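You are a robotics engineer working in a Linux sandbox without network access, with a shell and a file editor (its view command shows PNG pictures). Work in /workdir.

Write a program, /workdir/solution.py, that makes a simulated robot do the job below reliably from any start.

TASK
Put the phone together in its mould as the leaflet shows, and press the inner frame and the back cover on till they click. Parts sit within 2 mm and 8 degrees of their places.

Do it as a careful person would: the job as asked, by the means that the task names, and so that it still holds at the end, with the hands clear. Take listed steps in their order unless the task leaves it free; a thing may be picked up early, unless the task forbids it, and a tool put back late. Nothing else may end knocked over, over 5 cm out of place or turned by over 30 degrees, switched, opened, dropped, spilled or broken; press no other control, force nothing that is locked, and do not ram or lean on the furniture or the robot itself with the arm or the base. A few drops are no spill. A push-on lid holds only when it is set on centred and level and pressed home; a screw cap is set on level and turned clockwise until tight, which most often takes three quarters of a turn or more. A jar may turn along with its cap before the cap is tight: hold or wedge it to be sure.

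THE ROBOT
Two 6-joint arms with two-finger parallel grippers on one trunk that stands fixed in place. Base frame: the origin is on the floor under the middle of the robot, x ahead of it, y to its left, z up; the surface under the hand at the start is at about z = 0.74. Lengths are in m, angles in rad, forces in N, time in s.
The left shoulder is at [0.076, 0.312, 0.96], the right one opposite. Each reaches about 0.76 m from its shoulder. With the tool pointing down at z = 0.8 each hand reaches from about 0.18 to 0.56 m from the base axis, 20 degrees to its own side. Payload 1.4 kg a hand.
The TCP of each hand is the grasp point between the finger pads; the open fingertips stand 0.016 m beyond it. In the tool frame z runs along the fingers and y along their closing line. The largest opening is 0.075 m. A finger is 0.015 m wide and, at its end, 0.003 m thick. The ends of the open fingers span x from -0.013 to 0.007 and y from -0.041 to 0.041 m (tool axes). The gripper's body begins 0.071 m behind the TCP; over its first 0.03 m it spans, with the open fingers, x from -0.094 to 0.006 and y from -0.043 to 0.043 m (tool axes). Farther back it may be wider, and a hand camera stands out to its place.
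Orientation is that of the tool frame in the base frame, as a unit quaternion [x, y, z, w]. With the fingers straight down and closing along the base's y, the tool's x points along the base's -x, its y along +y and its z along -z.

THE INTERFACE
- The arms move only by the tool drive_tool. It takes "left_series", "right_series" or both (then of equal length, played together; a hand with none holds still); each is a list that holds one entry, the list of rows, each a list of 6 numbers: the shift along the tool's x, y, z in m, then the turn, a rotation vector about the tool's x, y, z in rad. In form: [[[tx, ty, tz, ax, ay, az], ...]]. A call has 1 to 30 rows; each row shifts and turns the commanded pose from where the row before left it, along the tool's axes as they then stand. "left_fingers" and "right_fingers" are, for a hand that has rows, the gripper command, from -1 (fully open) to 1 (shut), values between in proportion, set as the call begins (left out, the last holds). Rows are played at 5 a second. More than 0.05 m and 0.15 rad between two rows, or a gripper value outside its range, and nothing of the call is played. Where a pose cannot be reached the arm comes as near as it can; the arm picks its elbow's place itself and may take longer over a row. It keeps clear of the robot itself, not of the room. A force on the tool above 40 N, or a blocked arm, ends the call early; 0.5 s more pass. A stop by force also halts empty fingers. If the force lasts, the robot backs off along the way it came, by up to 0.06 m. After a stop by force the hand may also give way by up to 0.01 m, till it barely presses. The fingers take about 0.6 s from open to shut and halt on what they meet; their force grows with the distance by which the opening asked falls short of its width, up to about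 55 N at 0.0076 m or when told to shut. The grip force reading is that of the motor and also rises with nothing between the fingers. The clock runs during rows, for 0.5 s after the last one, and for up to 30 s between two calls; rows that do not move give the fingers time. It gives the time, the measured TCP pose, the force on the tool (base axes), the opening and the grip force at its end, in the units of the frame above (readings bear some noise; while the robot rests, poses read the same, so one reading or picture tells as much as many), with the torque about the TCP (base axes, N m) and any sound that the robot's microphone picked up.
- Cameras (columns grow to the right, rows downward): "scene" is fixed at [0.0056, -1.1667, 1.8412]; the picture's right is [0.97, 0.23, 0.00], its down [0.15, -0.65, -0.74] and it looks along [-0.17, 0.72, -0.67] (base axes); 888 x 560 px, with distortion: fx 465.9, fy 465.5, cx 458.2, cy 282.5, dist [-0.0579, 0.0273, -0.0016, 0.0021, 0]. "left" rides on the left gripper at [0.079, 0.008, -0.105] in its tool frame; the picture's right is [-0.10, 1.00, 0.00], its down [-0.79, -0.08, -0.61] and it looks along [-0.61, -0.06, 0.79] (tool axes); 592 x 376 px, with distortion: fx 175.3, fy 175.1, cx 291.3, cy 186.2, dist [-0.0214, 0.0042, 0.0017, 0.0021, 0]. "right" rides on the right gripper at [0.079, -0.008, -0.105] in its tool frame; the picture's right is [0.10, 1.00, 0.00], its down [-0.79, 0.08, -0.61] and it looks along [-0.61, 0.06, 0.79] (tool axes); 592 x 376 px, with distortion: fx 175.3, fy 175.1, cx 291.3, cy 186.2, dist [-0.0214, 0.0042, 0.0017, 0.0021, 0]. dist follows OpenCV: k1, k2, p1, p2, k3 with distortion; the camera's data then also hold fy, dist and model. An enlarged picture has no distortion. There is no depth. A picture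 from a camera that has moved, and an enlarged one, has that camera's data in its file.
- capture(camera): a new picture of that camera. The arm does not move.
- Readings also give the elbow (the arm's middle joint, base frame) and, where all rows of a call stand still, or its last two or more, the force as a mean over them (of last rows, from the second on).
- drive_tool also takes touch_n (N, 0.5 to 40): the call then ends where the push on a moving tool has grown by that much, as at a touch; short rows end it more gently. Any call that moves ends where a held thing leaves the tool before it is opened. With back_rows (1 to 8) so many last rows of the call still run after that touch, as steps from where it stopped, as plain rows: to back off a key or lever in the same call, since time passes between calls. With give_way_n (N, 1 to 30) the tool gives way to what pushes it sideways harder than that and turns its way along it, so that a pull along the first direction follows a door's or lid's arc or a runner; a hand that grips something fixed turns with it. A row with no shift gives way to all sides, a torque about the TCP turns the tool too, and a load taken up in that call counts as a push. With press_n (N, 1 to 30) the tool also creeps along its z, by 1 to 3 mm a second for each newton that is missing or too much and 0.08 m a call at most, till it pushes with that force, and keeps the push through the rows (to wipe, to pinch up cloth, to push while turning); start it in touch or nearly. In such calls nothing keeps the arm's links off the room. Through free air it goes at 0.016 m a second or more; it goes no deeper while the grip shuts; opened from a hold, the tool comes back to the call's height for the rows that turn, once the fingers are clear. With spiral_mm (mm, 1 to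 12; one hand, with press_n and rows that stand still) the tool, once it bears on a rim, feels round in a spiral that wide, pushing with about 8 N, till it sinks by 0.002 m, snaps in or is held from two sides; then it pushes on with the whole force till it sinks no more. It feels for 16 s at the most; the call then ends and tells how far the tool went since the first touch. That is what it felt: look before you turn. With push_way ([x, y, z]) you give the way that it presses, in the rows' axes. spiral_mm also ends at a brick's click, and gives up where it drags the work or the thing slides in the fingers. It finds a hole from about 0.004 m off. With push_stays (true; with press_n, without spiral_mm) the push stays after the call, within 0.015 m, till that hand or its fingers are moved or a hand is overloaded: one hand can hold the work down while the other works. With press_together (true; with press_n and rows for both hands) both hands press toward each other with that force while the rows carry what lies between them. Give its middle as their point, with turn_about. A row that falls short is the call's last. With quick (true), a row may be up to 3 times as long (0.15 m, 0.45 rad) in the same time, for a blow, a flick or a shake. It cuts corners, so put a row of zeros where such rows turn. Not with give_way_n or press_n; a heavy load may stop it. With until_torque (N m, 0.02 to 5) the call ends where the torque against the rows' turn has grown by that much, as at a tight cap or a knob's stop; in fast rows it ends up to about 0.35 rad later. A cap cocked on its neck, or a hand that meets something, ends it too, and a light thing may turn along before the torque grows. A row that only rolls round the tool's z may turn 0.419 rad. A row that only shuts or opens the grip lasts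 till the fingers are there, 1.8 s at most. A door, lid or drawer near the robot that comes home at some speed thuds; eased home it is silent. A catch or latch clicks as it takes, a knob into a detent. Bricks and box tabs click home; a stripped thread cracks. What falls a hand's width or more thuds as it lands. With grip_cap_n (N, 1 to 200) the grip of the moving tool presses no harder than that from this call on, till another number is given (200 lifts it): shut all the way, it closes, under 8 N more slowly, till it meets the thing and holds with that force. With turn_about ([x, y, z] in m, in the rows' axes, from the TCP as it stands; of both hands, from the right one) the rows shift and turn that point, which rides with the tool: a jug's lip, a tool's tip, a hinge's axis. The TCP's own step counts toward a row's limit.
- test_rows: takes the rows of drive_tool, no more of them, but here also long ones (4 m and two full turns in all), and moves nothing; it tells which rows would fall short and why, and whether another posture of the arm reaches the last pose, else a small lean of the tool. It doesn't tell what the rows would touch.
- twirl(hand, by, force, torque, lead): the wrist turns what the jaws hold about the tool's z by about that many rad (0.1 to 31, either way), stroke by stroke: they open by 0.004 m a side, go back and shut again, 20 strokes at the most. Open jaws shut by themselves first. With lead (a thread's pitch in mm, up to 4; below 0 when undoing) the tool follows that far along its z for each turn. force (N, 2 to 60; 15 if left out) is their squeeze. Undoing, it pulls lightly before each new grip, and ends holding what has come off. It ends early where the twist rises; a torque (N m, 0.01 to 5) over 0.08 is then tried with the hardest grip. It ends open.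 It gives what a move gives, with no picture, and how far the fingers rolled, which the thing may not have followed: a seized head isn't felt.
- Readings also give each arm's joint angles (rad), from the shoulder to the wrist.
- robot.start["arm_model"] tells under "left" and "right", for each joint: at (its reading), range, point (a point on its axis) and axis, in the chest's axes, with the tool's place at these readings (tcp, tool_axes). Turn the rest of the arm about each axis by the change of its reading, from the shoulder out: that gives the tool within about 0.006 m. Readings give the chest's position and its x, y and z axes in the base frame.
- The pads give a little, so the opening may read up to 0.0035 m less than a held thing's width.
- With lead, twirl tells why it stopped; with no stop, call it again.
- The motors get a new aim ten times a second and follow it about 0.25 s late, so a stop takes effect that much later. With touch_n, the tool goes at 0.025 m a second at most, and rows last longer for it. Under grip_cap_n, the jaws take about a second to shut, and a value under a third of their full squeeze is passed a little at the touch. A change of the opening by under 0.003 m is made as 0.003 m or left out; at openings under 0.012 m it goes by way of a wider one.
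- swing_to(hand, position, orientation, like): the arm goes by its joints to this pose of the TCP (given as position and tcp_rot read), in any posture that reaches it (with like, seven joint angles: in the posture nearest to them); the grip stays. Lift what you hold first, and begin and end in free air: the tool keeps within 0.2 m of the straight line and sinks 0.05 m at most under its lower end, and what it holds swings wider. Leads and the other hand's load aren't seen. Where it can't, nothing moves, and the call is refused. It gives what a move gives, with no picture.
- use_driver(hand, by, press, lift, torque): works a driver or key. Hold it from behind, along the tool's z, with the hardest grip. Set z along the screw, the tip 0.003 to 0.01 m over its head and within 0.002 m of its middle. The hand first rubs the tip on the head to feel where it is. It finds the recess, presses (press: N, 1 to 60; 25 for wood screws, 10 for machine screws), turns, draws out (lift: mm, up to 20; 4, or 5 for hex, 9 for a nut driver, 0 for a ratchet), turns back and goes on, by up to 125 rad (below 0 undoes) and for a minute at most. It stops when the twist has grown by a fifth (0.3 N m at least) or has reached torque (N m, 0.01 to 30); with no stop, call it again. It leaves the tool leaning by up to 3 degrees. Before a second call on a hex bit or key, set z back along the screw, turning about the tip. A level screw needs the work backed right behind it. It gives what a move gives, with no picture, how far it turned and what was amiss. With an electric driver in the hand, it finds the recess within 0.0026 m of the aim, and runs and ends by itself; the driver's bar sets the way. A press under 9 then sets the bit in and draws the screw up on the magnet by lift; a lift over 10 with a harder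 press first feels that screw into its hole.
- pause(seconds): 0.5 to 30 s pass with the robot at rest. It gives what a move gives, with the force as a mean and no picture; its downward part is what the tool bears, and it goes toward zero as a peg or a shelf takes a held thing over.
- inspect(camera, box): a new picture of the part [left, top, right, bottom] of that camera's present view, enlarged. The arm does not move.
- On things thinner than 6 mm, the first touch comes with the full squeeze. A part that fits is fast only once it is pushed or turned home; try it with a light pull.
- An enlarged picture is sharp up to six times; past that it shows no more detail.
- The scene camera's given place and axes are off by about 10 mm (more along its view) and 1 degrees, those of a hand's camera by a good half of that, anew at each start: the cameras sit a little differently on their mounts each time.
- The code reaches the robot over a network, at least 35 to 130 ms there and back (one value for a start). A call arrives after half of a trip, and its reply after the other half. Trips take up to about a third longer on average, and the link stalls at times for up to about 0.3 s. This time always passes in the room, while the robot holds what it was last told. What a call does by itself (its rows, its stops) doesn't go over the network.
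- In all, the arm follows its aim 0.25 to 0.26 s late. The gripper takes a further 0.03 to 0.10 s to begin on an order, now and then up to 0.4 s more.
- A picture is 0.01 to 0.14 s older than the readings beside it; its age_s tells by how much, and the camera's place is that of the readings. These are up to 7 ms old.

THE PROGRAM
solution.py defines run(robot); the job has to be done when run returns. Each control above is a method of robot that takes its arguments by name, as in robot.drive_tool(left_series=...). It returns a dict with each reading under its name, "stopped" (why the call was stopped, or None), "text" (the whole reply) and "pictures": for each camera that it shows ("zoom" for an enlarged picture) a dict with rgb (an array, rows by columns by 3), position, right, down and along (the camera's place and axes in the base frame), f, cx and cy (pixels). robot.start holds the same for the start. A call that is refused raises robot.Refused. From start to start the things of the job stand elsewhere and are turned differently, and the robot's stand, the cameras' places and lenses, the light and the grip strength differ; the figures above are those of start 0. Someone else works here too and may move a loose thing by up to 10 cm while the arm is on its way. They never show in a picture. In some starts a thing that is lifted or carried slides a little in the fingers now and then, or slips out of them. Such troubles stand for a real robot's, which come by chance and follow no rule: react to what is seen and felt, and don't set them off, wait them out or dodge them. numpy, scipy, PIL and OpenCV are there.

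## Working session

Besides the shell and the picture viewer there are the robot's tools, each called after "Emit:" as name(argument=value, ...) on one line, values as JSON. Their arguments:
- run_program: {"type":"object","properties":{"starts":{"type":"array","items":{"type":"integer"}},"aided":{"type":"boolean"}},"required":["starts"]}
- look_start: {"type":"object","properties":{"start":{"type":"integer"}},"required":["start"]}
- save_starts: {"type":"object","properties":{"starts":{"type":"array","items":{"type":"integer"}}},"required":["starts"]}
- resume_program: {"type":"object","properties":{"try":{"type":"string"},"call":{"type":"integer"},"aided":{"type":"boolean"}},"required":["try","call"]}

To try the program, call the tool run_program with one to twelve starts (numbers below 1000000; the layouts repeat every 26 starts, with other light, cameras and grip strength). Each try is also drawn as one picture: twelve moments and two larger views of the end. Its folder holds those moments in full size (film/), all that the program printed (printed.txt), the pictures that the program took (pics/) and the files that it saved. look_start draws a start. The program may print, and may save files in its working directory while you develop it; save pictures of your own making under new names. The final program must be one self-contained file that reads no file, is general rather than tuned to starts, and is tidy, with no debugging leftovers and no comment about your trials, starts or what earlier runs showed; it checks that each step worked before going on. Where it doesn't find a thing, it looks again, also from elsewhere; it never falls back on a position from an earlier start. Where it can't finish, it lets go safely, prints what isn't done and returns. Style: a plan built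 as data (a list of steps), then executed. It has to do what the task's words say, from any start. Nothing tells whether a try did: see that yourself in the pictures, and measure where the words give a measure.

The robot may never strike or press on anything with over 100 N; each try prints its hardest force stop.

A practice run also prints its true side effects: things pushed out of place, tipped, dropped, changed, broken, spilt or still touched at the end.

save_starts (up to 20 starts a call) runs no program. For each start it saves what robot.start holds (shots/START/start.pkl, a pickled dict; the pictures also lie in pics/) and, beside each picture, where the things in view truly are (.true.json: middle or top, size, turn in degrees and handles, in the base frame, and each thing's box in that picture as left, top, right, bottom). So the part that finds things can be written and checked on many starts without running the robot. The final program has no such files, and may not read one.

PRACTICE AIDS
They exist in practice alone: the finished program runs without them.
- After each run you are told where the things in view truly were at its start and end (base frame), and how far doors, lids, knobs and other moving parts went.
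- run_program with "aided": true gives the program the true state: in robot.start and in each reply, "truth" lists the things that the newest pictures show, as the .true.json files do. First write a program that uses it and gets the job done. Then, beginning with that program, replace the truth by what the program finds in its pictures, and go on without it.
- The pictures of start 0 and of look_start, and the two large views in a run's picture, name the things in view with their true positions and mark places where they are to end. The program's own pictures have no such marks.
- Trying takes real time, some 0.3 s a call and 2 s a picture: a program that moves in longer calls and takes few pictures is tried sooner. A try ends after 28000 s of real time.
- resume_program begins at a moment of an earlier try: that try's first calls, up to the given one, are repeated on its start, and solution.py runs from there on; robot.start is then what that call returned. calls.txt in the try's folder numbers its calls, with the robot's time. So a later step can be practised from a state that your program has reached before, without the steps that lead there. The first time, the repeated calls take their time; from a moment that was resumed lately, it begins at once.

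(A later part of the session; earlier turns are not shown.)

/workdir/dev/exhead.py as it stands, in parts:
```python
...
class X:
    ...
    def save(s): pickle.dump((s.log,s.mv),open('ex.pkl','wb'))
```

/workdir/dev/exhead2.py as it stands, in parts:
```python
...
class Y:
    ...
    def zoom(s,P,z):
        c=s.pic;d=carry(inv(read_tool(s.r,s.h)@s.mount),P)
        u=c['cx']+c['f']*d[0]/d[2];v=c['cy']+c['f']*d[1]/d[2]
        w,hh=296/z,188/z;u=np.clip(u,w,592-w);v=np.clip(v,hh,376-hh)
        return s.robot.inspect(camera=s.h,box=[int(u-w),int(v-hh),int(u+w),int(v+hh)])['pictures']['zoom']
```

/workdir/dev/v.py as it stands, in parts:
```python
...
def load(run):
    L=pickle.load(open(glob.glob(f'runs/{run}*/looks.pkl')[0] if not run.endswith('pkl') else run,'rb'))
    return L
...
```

```bash
cd /workdir; sed -n 60,95p runs/066_start261/log.txt | cut -c1-260; sed -n 115,140p runs/066_start261/calls.txt | cut -c1-300; sed -n 200,365p src/90_dev.py
```

```text
     held 0.83/45 22.70 [0.15 -0.00 -0.29 -0.00 -1.01 0.00] to seat [-0.82 -1.56 23.85 -0.09 0.38 -0.05]
  AIM left c 112
  L19l t182 c116 tip [-58.5 -15.5  10.3] d [-0.7  0.3  0.2] mou 0.82/718 
     held 0.87/47 22.70 [-0.07 -0.02 -0.37 -0.01 0.61 0.02] to seat [0.04 -1.50 8.75 -0.38 0.12 -0.14]
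  L20l t186 c119 tip [-58.1 -14.1   7.2] d [ 0. -0. -0.] mou 0.83/732 
     held 0.89/48 22.70 [-0.03 -0.02 -0.43 -0.01 0.62 0.02] to seat [0.40 -0.08 5.77 0.11 -0.04 -0.13]
  HOPS 2 first [ 0.7 -1.8 -1.3] rms [0.4 0.1 0.2] bias [-0.1 -0.2  0.  -0.1  0.   0.1]
  RELEASE charging board [0.40 -0.08 5.77 0.11 -0.04 -0.13] spare 8 c 119
     kick [-0.7  0.5 -0.2]
  L21l t191 c124 tip [-58.4 -14.9  19. ] d [ 1.2 -0.4 -0.1] mou 0.80/734 cha 0.94/51 [-59.25 -3.52 2.04 1.83 2.13 1.40] 
TROUBLE the mould is not where it was c 127
  L22l t195 c127 tip [ 0.1 18.3 21.9] d [0. 0. 0.] !mou 0.05/82 !mou 0.06/82 !mou 0.06/101 
  AIM left c 128
TROUBLE the things on the mat are not where they were c 134
  L23l t200 c134 tip [-35.3 -53.5 141.3] d [0. 0. 0.] !all 0.05/40 !mat 0.11/38 !all 0.07/57 !mat 0.11/37 !all 0.12/106 !mat 0.09/29 
  L24l t204 c140 tip [-31.6 -49.5 147.3] d [-0.1 -0.2 -1.6] mat 1.00/345 mat 1.00/346 rul 1.00/64 
MOULD True [-0.02 -19.82 0.00 0.00 0.00 -0.01]
  L25l t207 c146 tip [-147.7  -31.4  152.4] d [1.1 1.4 0.5] all 0.95/663 mat 0.97/378 mou 0.92/280 rul 1.00/89 
  L26r t216 c153 tip [157.4 -32.6 149.9] d [1.  0.1 0.5] all 0.98/611 mat 1.00/382 mou 0.95/231 rul 0.94/84 
cand inner frame ((0.78 -148.18 84.11 -2.91 0.05) (0.42 -43.87 87.80 -3.57 0.03) (0.31 -31.34 3.69 -3.32 0.28))
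cand battery ((0.77 0.19 88.42 -3.34 2.84) (0.39 1.65 59.90 -3.29 2.94) (0.34 -106.03 75.14 -3.17 0.23))
cand back cover ((0.74 148.10 85.23 -3.55 0.00) (0.42 -38.59 88.77 -3.25 2.03) (0.39 108.49 85.25 -3.37 -0.20))
cand loudspeaker ((0.88 -200.03 -75.00 -3.23 5.96) (0.46 46.30 -18.29 -3.22 -0.42) (0.43 51.14 -18.36 -3.21 -0.08))
cand large camera ((0.90 140.14 -15.01 -3.17 6.22) (0.50 3.33 67.85 -3.19 2.99) (0.45 46.95 2.24 -3.24 -0.64))
cand small camera ((0.90 200.11 -14.98 -3.19 -2.56) (0.45 -59.47 -56.12 -3.21 0.78) (0.45 -23.87 109.31 -3.20 2.08))
cand earpiece ((0.80 205.25 -99.90 -3.14 -4.41) (0.66 18.04 72.17 -3.20 2.45) (0.61 4.27 71.42 -3.19 2.54))
cand motor ((0.81 -140.20 -15.15 -3.25 0.01) (0.39 203.70 -61.07 -3.19 0.01) (0.28 79.42 54.43 -3.20 0.01))
cand selfie camera ((0.88 205.10 -59.95 -3.19 1.10) (0.49 0.53 71.08 -3.20 -1.67) (0.47 -61.04 22.77 -3.22 -2.10))
STATE charging board 153
  L27l t248 c157 tip [-57.9   3.5  30.4] d [-2.9 -0.7  0.6] mou 0.89/758 cha 0.94/51 [-59.35 -3.49 2.19 4.58 3.45 1.96] 
  L28l t251 c160 tip [  2.3 -32.1  28.6] d [-0.  -0.  -0.8] mou 0.86/760 cha 0.85/46 [-59.24 -3.43 2.01 3.05 2.60 1.49] 
  OFFSET charging board [-0.28 -0.07 0.01 3.05 2.60 1.50] sd z 0.40 c 160
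  COAX charging board
  L29l t258 c163 tip [-60.4  -0.6  23.5] d [3.6 2.2 1.7] mou 0.91/525 
  AIM left c 164
  L30l t263 c167 tip [-64.9  -4.7   6.2] d [-1.1  0.2 -0.2] mou 0.91/513 
115 182.4 s inspect
116 182.5 s inspect
117 185.6 s drive_tool
118 185.7 s inspect
119 185.7 s inspect
120 187.4 s drive_tool
121 189.8 s drive_tool
122 191.3 s drive_tool
123 191.3 s inspect
124 191.4 s inspect
125 194.8 s drive_tool
126 194.9 s inspect
127 195.0 s inspect
128 198.7 s drive_tool
129 199.5 s swing_to
130 199.6 s inspect
131 199.6 s inspect
132 199.7 s inspect
133 199.7 s inspect
134 199.8 s inspect
135 203.6 s drive_tool
136 203.7 s inspect
137 203.7 s inspect
138 203.8 s inspect
139 203.8 s inspect
140 203.9 s inspect
    note("     held %.2f/%d" % (f.share, f.count), self.active.opening, twist(f.T), "to seat", twist(inv(self.seat(self.held)) @ self.active.tool @ self.in_hand))
    return f


@around(Hands, "see_held")
def _(call, self):
    before = self.in_hand
    call()
    if self.in_hand is not before:
        note("  SLID", twist(inv(before) @ self.in_hand))


@around(Hands, "pick")
def _(call, self, part, goal):
    call()
    grip = self.grip
    note("  IN HAND", twist(inv(grip.spot) @ inv(self.in_hand) @ inv(grip.tool) @ grip.spot))


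@around(Hands, "offset")
def _(call, self, part):
    T = call()
    sd = np.sqrt(np.diag(self.belief.P[self.belief.slots[part], self.belief.slots[part]]))
    note("  OFFSET", part, twist(T), "sd z", sd[2], "c", CALLS[0])
    return T


@around(Hands, "coax")
def _(call, self, part, offset):
    note("  COAX", part)
    call()


@around(Hands, "lay")
def _(call, self, part):
    save_state(self, part.name)
    return call()


@around(Hands, "press")
def _(call, self, part, opening):
    save_state(self, "press " + part.name)
    return call()


@around(Hands, "check")
def _(call, self, *parts):
    save_state(self, "check")
    CHECKING[0] = True
    try:
        return call()
    finally:
        CHECKING[0] = False


CHECKING = [False]


@around(Sight, "seek")
def _(call, self, model, T, *a, **k):
    found = call()
    part = next((p for p in PARTS if p.marks is model), None)
    if CHECKING[0] and part:
        note("     check", part, "%.2f/%d" % (found.share, found.count), twist(inv(T) @ found.T))
    return found


@around(Hands, "nudge")
def _(call, self, part, way):
    save_state(self, "nudge")
    return call()


@around(Hands, "take_off")
def _(call, self, part):
    save_state(self, "take off " + part.name)
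    return call()


for step in FILLING + CLOSING + REOPENING:
    step.action = getattr(Hands, step.action.__name__)
NOW = [0]


def trouble_init(self, text):
    Exception.__init__(self, text)
    note("TROUBLE", text, "c", CALLS[0])


Trouble.__init__ = trouble_init


class Counting:
    def __init__(self, robot):
        self.robot, self.start, self.Refused = robot, robot.start, robot.Refused

    def __getattr__(self, name):
        def call(**arguments):
            CALLS[0] += 1
            reply = getattr(self.robot, name)(**arguments)
            NOW[0] = reply.get("time_s", NOW[0])
            if reply.get("heard"):
                note("  HEARD", reply["heard"], "c", CALLS[0])
            return reply
        return call


def all_parts():
    return {p.name: p for p in INNER_PARTS + [FRAME, COVER]}


class Saver(pickle.Pickler):
    def persistent_id(self, x):
        if isinstance(x, Counting):
            return "robot"
        if isinstance(x, Part):
            return "part:" + x.name
        if isinstance(x, type) and globals().get(x.__name__) is x and x.__module__ == Part.__module__:
            return "class:" + x.__name__


def save_state(bench, tag=""):
    for arm in bench.arms:
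        arm.lens = dict(arm.lens, rgb=np.zeros(arm.lens["rgb"].shape[:2] + (0,), np.uint8))
    with open(f"state_{CALLS[0]}.pkl", "wb") as f:
        Saver(f, 2).dump(bench)
    note("STATE", tag, CALLS[0])


def load_state(robot, data, calls):
    import io

    class Loader(pickle.Unpickler):
        def persistent_load(self, x):
            return robot if x == "robot" else all_parts()[x[5:]] if x.startswith("part:") else globals()[x[6:]]
    CALLS[0] = calls
    BENCH[0] = Loader(io.BytesIO(zlib.decompress(base64.b64decode(data)))).load()
    b = BENCH[0]
    if not hasattr(b, "setbacks"):
        b.setbacks = 0
        b.stands = {p: flat(-(s[0, 3] - s[1, 3]) / 2 * s[0, 0] - (s[2, 3] - s[3, 3]) / 2 * s[2, 0], -(s[0, 3] - s[1, 3]) / 2 * s[0, 1] - (s[2, 3] - s[3, 3]) / 2 * s[2, 1], PEDESTAL, np.arctan2(s[0, 1], s[0, 0])) for p, s in b.stands.items()}
    if not hasattr(b, "stocked"):
        b.stocked = True
        b.mats.insert(0, next(a.errors.frame() for a in b.arms if a.sighted))
        for a in b.arms:
            a.calibrated = a.sighted
    return b


STATE, plain_run, EXPERIMENT = None, run, None


def run(robot):
    robot = Counting(robot)
    try:
        if STATE:
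            EXPERIMENT(load_state(robot, *STATE))
        else:
            plain_run(robot)
    except Exception:
        note(traceback.format_exc())
    finally:
        note("END calls", CALLS[0], "cpu", time.process_time())
        pickle.dump(LOOKS, open("looks.pkl", "wb"))
        pickle.dump(HOPS, open("hops.pkl", "wb"))
        print("\n".join(l[-200:] for l in LOG if l.startswith("Traceback")))
```

```bash
cd /workdir; ls runs/066_start261/pics | sed -n 1,12p; for n in 123 124 126 127 130 131 132 133 134 136 137; do f=$(ls runs/066_start261/pics/$n*json 2>/dev/null | head -1); [ -n "$f" ] && python3 -c "
import json,sys
d=json.load(open('$f')); print('$f'.split('/')[-1], {k:d[k] for k in d if k in ('position','along','age_s','f')})"; done; python3 - <<'E'
import pickle,numpy as np
L=pickle.load(open('/workdir/runs/066_start261/looks.pkl','rb'))
for i in range(20,26): print(i,np.degrees(L[i]['q']).round(1),L[i]['call'])
E
```

```text
000_left.json
000_left.png
000_right.json
000_right.png
000_scene.json
000_scene.png
007_zoom.json
007_zoom.png
010_zoom.json
010_zoom.png
012_zoom.json
012_zoom.png
126_zoom.json {'position': [0.2991, 0.2012, 0.8708], 'along': [0.5999, -0.1398, -0.7877], 'f': 233.7, 'age_s': 0.086}
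127_zoom.json {'position': [0.2991, 0.2012, 0.8708], 'along': [0.5999, -0.1398, -0.7877], 'f': 1050.2, 'age_s': 0.089}
130_zoom.json {'position': [0.3696, 0.1232, 0.898], 'along': [0.6043, -0.1536, -0.7818], 'f': 437.3, 'age_s': 0.105}
131_zoom.json {'position': [0.3696, 0.1232, 0.898], 'along': [0.6043, -0.1537, -0.7818], 'f': 1043.8, 'age_s': 0.108}
136_zoom.json {'position': [0.3703, 0.123, 0.8833], 'along': [0.6008, -0.158, -0.7836], 'f': 405.2, 'age_s': 0.094}
137_zoom.json {'position': [0.3703, 0.1231, 0.8832], 'along': [0.6005, -0.158, -0.7839], 'f': 1043.8, 'age_s': 0.087}
20 [23.7 55.1 70.9 52.1 86.2 19.8] 119
21 [23.5 54.  70.1 54.2 86.1 19.7] 124
22 [27.8 76.9 24.3 77.4 86.2 24.1] 127
23 [32.5 42.5 62.  73.3 90.5 -3.9] 134
24 [32.6 44.  57.6 76.  90.4 -4.4] 140
25 [17.  44.2 57.2 83.7 90.1 -3.8] 146
```

```bash
cd /workdir; python3 - <<'E'
import json,glob
fs=sorted(glob.glob('/workdir/runs/066_start261/pics/*zoom.json'))
calls=[l.split() for l in open('/workdir/runs/066_start261/calls.txt')]
ins=[c for c in calls if c[-1]=='inspect']
print(len(fs),len(ins))
for f,c in zip(fs,ins):
    if 117<int(c[0])<142:
        d=json.load(open(f)); print(c,f.split('/')[-1],{k:d[k] for k in d if k in ('position','along','age_s','f')})
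print(d.keys())
E
```

```text
281 281
['118', '185.7', 's', 'inspect'] 139_zoom.json {'position': [0.3706, 0.1226, 0.8794], 'along': [0.6069, -0.1597, -0.7785], 'f': 395.4, 'age_s': 0.105}
['119', '185.7', 's', 'inspect'] 140_zoom.json {'position': [0.3707, 0.1227, 0.8793], 'along': [0.6068, -0.1599, -0.7786], 'f': 1043.8, 'age_s': 0.098}
['123', '191.3', 's', 'inspect'] 144_zoom.json {'position': [0.3706, 0.1235, 0.8913], 'along': [0.6041, -0.1589, -0.7809], 'f': 422.4, 'age_s': 0.088}
['124', '191.4', 's', 'inspect'] 145_zoom.json {'position': [0.3706, 0.1235, 0.8913], 'along': [0.6041, -0.1589, -0.7809], 'f': 1043.8, 'age_s': 0.081}
['126', '194.9', 's', 'inspect'] 148_zoom.json {'position': [0.4078, 0.0636, 0.8961], 'along': [0.6042, -0.1581, -0.7809], 'f': 324.8, 'age_s': 0.084}
['127', '195.0', 's', 'inspect'] 149_zoom.json {'position': [0.408, 0.0635, 0.8962], 'along': [0.6054, -0.1586, -0.7799], 'f': 1033.7, 'age_s': 0.111}
['130', '199.6', 's', 'inspect'] 152_zoom.json {'position': [0.3501, 0.1358, 1.0117], 'along': [0.4835, -0.4196, -0.7683], 'f': 281.2, 'age_s': 0.082}
['131', '199.6', 's', 'inspect'] 153_zoom.json {'position': [0.3503, 0.1357, 1.012], 'along': [0.4846, -0.4204, -0.7672], 'f': 427.8, 'age_s': 0.086}
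['132', '199.7', 's', 'inspect'] 154_zoom.json {'position': [0.3505, 0.1355, 1.0125], 'along': [0.4857, -0.4213, -0.7658], 'f': 661.6, 'age_s': 0.079}
['133', '199.7', 's', 'inspect'] 155_zoom.json {'position': [0.3506, 0.1354, 1.0127], 'along': [0.4865, -0.4218, -0.7651], 'f': 565.3, 'age_s': 0.105}
['134', '199.8', 's', 'inspect'] 156_zoom.json {'position': [0.3506, 0.1354, 1.0127], 'along': [0.4866, -0.4219, -0.765], 'f': 866.9, 'age_s': 0.099}
['136', '203.7', 's', 'inspect'] 158_zoom.json {'position': [0.3549, 0.1329, 1.0194], 'along': [0.481, -0.4274, -0.7655], 'f': 285.9, 'age_s': 0.108}
['137', '203.7', 's', 'inspect'] 159_zoom.json {'position': [0.3549, 0.1329, 1.0194], 'along': [0.4806, -0.4275, -0.7657], 'f': 445.5, 'age_s': 0.101}
['138', '203.8', 's', 'inspect'] 160_zoom.json {'position': [0.3549, 0.1329, 1.0193], 'along': [0.4804, -0.4276, -0.7658], 'f': 648.9, 'age_s': 0.095}
['139', '203.8', 's', 'inspect'] 161_zoom.json {'position': [0.3549, 0.1329, 1.0193], 'along': [0.4803, -0.4276, -0.7659], 'f': 554.8, 'age_s': 0.098}
['140', '203.9', 's', 'inspect'] 162_zoom.json {'position': [0.3549, 0.1329, 1.0193], 'along': [0.4802, -0.4276, -0.7659], 'f': 852.6, 'age_s': 0.091}
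dict_keys(['position', 'right', 'down', 'along', 'f', 'cx', 'cy', 'age_s'])
```

```bash
cd /workdir; python3 - <<'E'
from PIL import Image
ims=[Image.open(f'/workdir/runs/066_start261/pics/{n}_zoom.png').convert('RGB') for n in (144,148,152,158)]
w,h=ims[0].size; print(w,h)
S=Image.new('RGB',(2*w,2*h))
for i,im in enumerate(ims): S.paste(im.resize((w,h)),((i%2)*w,(i//2)*h))
S.save('pics/a.png')
import json
for n in (144,148,152,158):
    d=json.load(open(f'/workdir/runs/066_start261/pics/{n}_zoom.json')); print(n,d['f'],d['cx'],d['cy'])
E
```

```text
592 380
144 422.4 490.7 312.6
148 324.8 297.1 359.0
152 281.2 282.6 311.1
158 285.9 278.9 316.5
```

View /workdir/pics/a.png

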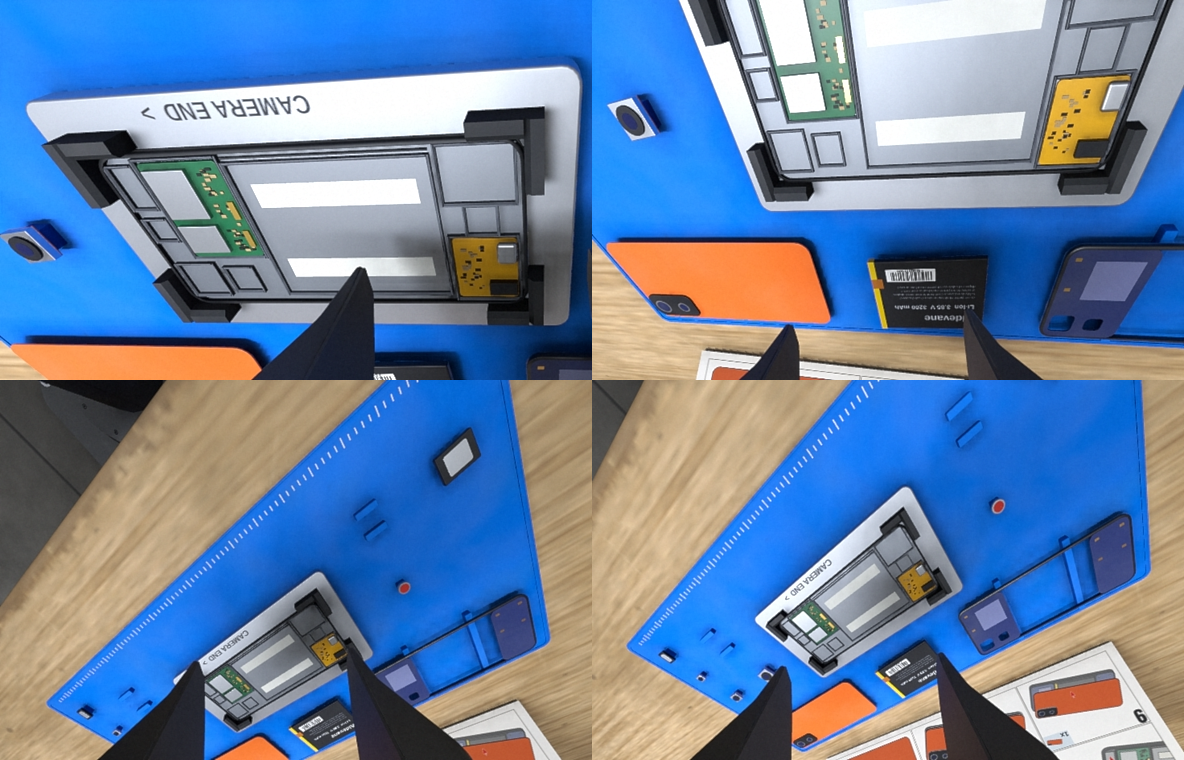

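```bash
cd /workdir; cat > solution.py <<'E'
import numpy as np
from PIL import Image
def run(robot):
    ims=[]
    def shot(tag):
        r=robot.capture(camera="left")
        p=r["pictures"]["left"]
        print(tag, r.get("time_s"), r.get("left_joint angles"), r.get("left_force"), p.get("age_s"))
        ims.append(np.array(p["rgb"]))
    print(robot.start.get("text"))
    for k in range(3): shot("a")
    r=robot.pause(seconds=0.5); 
    for k in range(3): shot("b")
    r=robot.pause(seconds=2)
    for k in range(3): shot("c")
    S=np.concatenate([np.concatenate(ims[i:i+3],1) for i in (0,3,6)],0)
    Image.fromarray(S.astype(np.uint8)).save("series.png")
E
```

```text
(no output)
```

Emit:
resume_program(try="066_start261", call=125, aided=true)

```text
start 261: the program ran to its end; ended at 199 s after 11 calls; force stops 0; side effects: none; picture: runs/067_start261/film.png
truly, at the start (base frame, m): green logic board middle [0.388, -0.115, 0.752], turned -87.0 degrees; yellow charging board middle [0.388, 0.175, 0.752], turned -94.0 degrees; large rear camera middle [0.448, -0.105, 0.753], turned -84.0 degrees; small rear camera middle [0.448, -0.165, 0.753], turned -92.0 degrees; tiny selfie camera middle [0.403, -0.17, 0.752], turned -87.0 degrees; earpiece middle [0.363, -0.17, 0.752], turned -94.0 degrees; loudspeaker middle [0.388, 0.235, 0.752], turned -84.0 degrees; slim battery middle [0.551, 0.035, 0.752], turned -87.0 degrees; dark blue inner frame middle [0.548, 0.183, 0.752], turned -90.0 degrees; orange back cover middle [0.548, -0.113, 0.752], turned -90.0 degrees; stripped phone chassis middle [0.443, 0.035, 0.755], turned -90.0 degrees; aluminium phone mould middle [0.443, 0.035, 0.753], turned -90.0 degrees; blue parts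 mat middle [0.463, 0.035, 0.745], turned -90.0 degrees
truly, at the end (base frame, m): green logic board middle [0.432, -0.009, 0.757], turned -90.0 degrees; yellow charging board middle [0.459, 0.094, 0.758], turned -91.0 degrees; large rear camera middle [0.448, -0.105, 0.753], turned -84.0 degrees; small rear camera middle [0.448, -0.165, 0.753], turned -92.0 degrees; tiny selfie camera middle [0.403, -0.17, 0.752], turned -87.0 degrees; earpiece middle [0.363, -0.17, 0.752], turned -94.0 degrees; loudspeaker middle [0.388, 0.235, 0.752], turned -84.0 degrees; vibration motor middle [0.448, 0.175, 0.752], turned -92.0 degrees; slim battery middle [0.551, 0.035, 0.752], turned -87.0 degrees; dark blue inner frame middle [0.548, 0.183, 0.752], turned -90.0 degrees; orange back cover middle [0.548, -0.113, 0.752], turned -90.0 degrees; stripped phone chassis middle [0.443, 0.035, 0.755], turned -90.0 degrees; blue parts mat middle [0.463, 0.035, 0.745], turned -90.0 degrees; aluminium phone mould middle [0.443, 0.035, 0.753], turned -90.0 degrees; phone leaflet middle [0.742, 0.018, 0.873], turned -94.0 degrees
time_s: 194.8
left_position: [0.4843, 0.0435, 0.7908]
left_tcp_rot: [0.032, 0.999, -0.035, -0.003]
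left_force: [10.0, -4.9, -0.6]
left_moment: [0.08, 0.12, -0.04]
left_grip_width: 0.075
left_gripper_force: 0.1
left_joint angles: [0.485, 1.344, 0.0, 0.424, 1.349, 1.504, 0.421]
left_elbow: [0.3051, 0.1712, 1.0199]
right_position: [0.2519, -0.4412, 0.9715]
right_tcp_rot: [0.0, 1.0, -0.005, 0.007]
right_force: [-1.7, 0.9, -0.8]
right_moment: [-0.01, -0.02, 0.02]
right_grip_width: 0.0748
right_gripper_force: 0.1
right_joint angles: [-0.539, -0.005, 0.0, 1.861, 1.267, 1.573, -0.539]
right_elbow: [0.076, -0.31, 1.224]
left joints allow a turn about the tool's z of: [0.349, -1.571]
chest position: [0.0001, 0.0, 0.9599]
chest axes: [[1.0, 0.0, 0.0], [0.0, 1.0, 0.0], [0.0, 0.0, 1.0]]
a None None None 0.098
a None None None 0.101
a None None None 0.084
b None None None 0.102
b None None None 0.095
b None None None 0.089
c None None None 0.094
c None None None 0.087
c None None None 0.103
```

View /workdir/runs/067_start261/series.png

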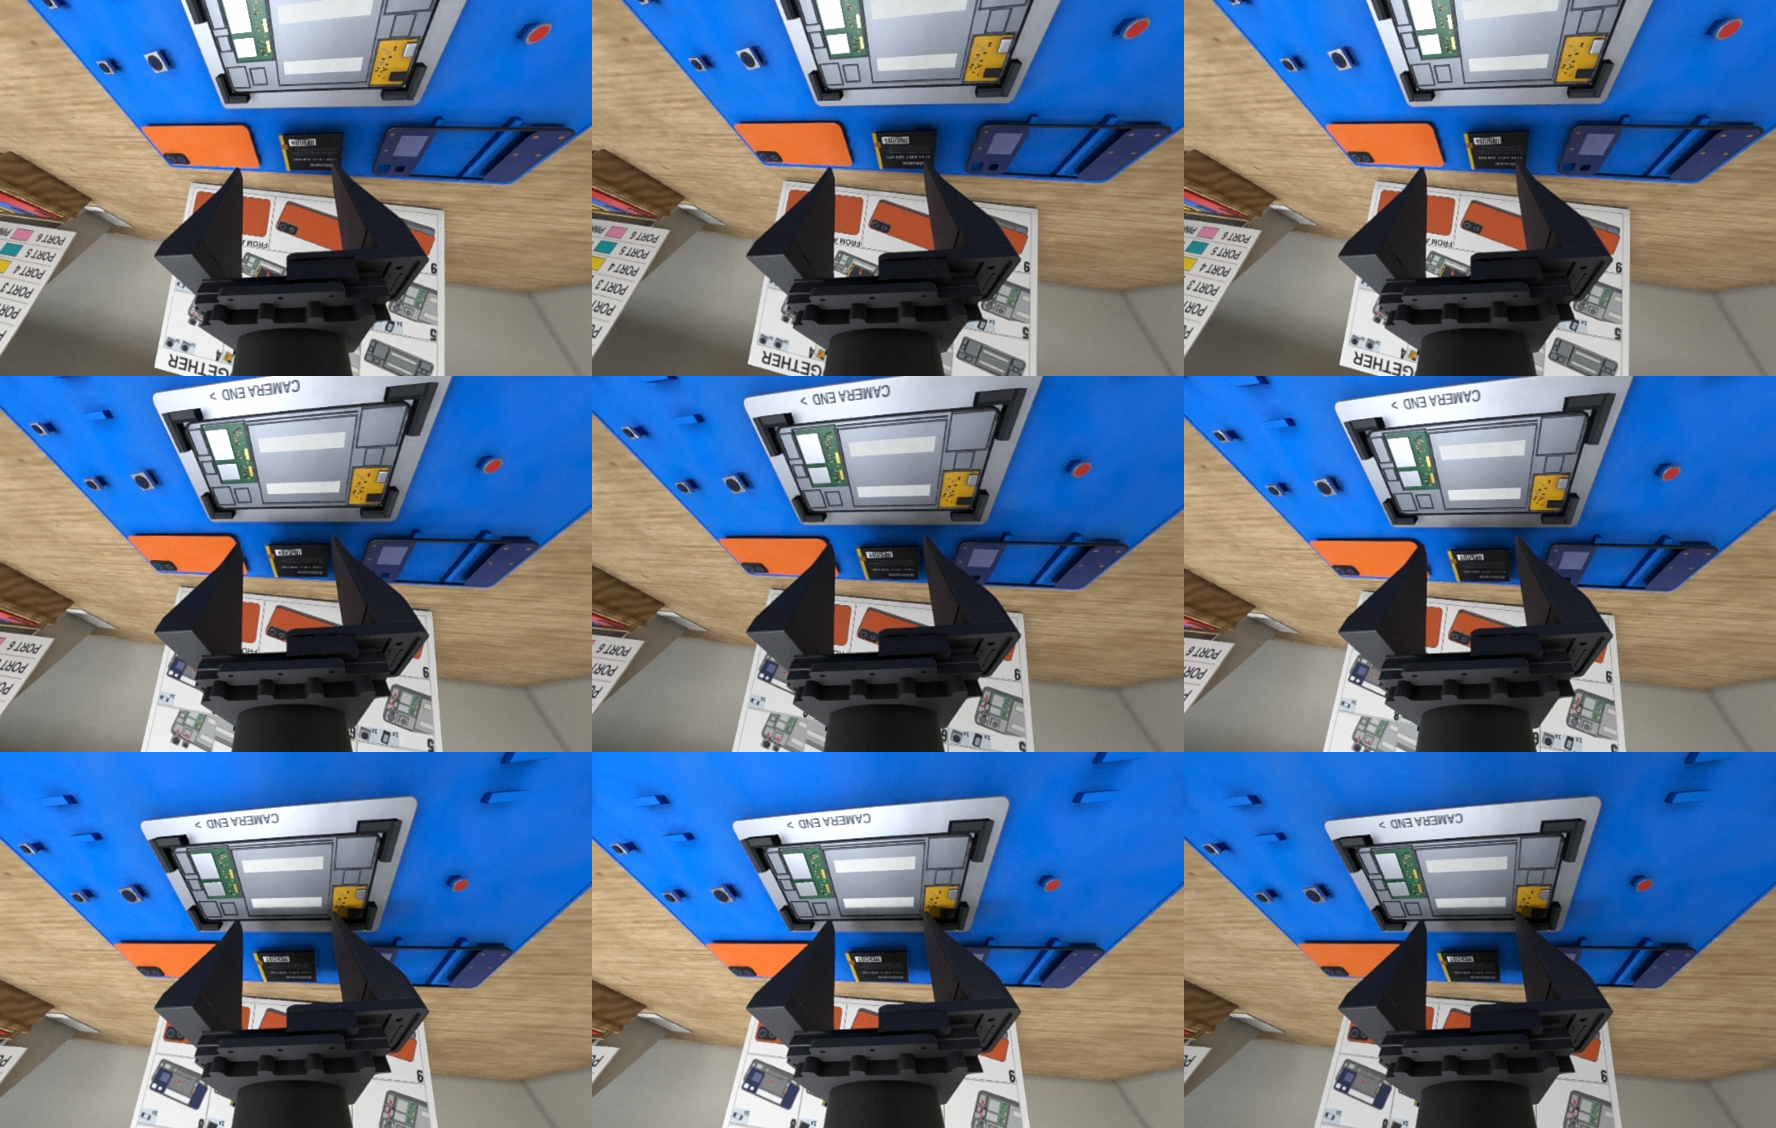

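```bash
cd /workdir; cat > solution.py <<'E'
import numpy as np
from PIL import Image
def run(robot):
    ims=[]
    r=robot.start
    for k in range(9):
        print(r["time_s"], r["left_position"], r["left_joint angles"], r["left_force"], r["left_elbow"])
        p=robot.capture(camera="left")["pictures"]["left"]
        ims.append(np.array(p["rgb"]))
        r=robot.pause(seconds=0.5)
    S=np.concatenate([np.concatenate(ims[i:i+3],1) for i in (0,3,6)],0)
    Image.fromarray(S.astype(np.uint8)).resize((1332,846)).save("series.png")
E
```

```text
(no output)
```

Emit:
resume_program(try="066_start261", call=125, aided=true)

```text
start 261: the program ran to its end; ended at 205 s after 18 calls; force stops 0; side effects: none; picture: runs/068_start261/film.png
truly, at the start (base frame, m): green logic board middle [0.388, -0.115, 0.752], turned -87.0 degrees; yellow charging board middle [0.388, 0.175, 0.752], turned -94.0 degrees; large rear camera middle [0.448, -0.105, 0.753], turned -84.0 degrees; small rear camera middle [0.448, -0.165, 0.753], turned -92.0 degrees; tiny selfie camera middle [0.403, -0.17, 0.752], turned -87.0 degrees; earpiece middle [0.363, -0.17, 0.752], turned -94.0 degrees; loudspeaker middle [0.388, 0.235, 0.752], turned -84.0 degrees; slim battery middle [0.551, 0.035, 0.752], turned -87.0 degrees; dark blue inner frame middle [0.548, 0.183, 0.752], turned -90.0 degrees; orange back cover middle [0.548, -0.113, 0.752], turned -90.0 degrees; stripped phone chassis middle [0.443, 0.035, 0.755], turned -90.0 degrees; aluminium phone mould middle [0.443, 0.035, 0.753], turned -90.0 degrees; blue parts mat middle [0.463, 0.035, 0.745], turned -90.0 degrees
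truly, at the end (base frame, m): green logic board middle [0.432, -0.009, 0.757], turned -90.0 degrees; yellow charging board middle [0.459, 0.094, 0.758], turned -91.0 degrees; large rear camera middle [0.448, -0.105, 0.753], turned -84.0 degrees; small rear camera middle [0.448, -0.165, 0.753], turned -92.0 degrees; tiny selfie camera middle [0.403, -0.17, 0.752], turned -87.0 degrees; earpiece middle [0.363, -0.17, 0.752], turned -94.0 degrees; loudspeaker middle [0.388, 0.235, 0.752], turned -84.0 degrees; vibration motor middle [0.448, 0.175, 0.752], turned -92.0 degrees; slim battery middle [0.551, 0.035, 0.752], turned -87.0 degrees; dark blue inner frame middle [0.548, 0.183, 0.752], turned -90.0 degrees; orange back cover middle [0.548, -0.113, 0.752], turned -90.0 degrees; stripped phone chassis middle [0.443, 0.035, 0.755], turned -90.0 degrees; blue parts mat middle [0.463, 0.035, 0.745], turned -90.0 degrees; aluminium phone mould middle [0.443, 0.035, 0.753], turned -90.0 degrees; phone leaflet middle [0.742, 0.018, 0.873], turned -94.0 degrees
194.8 [0.4843, 0.0435, 0.7908] [0.485, 1.344, 0.0, 0.424, 1.349, 1.504, 0.421] [10.0, -4.9, -0.6] [0.3051, 0.1712, 1.0199]
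195.9 [0.4857, 0.0431, 0.7905] [0.485, 1.354, 0.0, 0.403, 1.356, 1.506, 0.421] [6.9, -4.8, 0.1] [0.3062, 0.17, 1.0171]
197.1 [0.4839, 0.0439, 0.7887] [0.485, 1.354, 0.0, 0.412, 1.356, 1.506, 0.421] [7.2, -3.4, 0.3] [0.3062, 0.17, 1.0171]
198.2 [0.4838, 0.0439, 0.7887] [0.485, 1.354, 0.0, 0.412, 1.356, 1.506, 0.421] [7.8, -3.5, -1.1] [0.3062, 0.17, 1.0171]
199.3 [0.4838, 0.0439, 0.7887] [0.485, 1.354, 0.0, 0.412, 1.356, 1.506, 0.421] [6.5, -3.6, 0.2] [0.3062, 0.17, 1.0171]
200.4 [0.4838, 0.0439, 0.7887] [0.485, 1.354, 0.0, 0.412, 1.356, 1.506, 0.421] [7.6, -3.9, -0.2] [0.3062, 0.17, 1.0171]
201.5 [0.4837, 0.044, 0.7887] [0.485, 1.354, 0.0, 0.414, 1.356, 1.506, 0.421] [6.8, -3.7, 0.9] [0.3062, 0.17, 1.0171]
202.6 [0.4837, 0.044, 0.7887] [0.485, 1.353, 0.0, 0.414, 1.356, 1.506, 0.421] [5.8, -3.7, -0.1] [0.3062, 0.17, 1.0171]
203.7 [0.4837, 0.044, 0.7886] [0.485, 1.353, 0.0, 0.414, 1.356, 1.506, 0.421] [6.5, -3.6, -0.6] [0.3062, 0.17, 1.0171]
```

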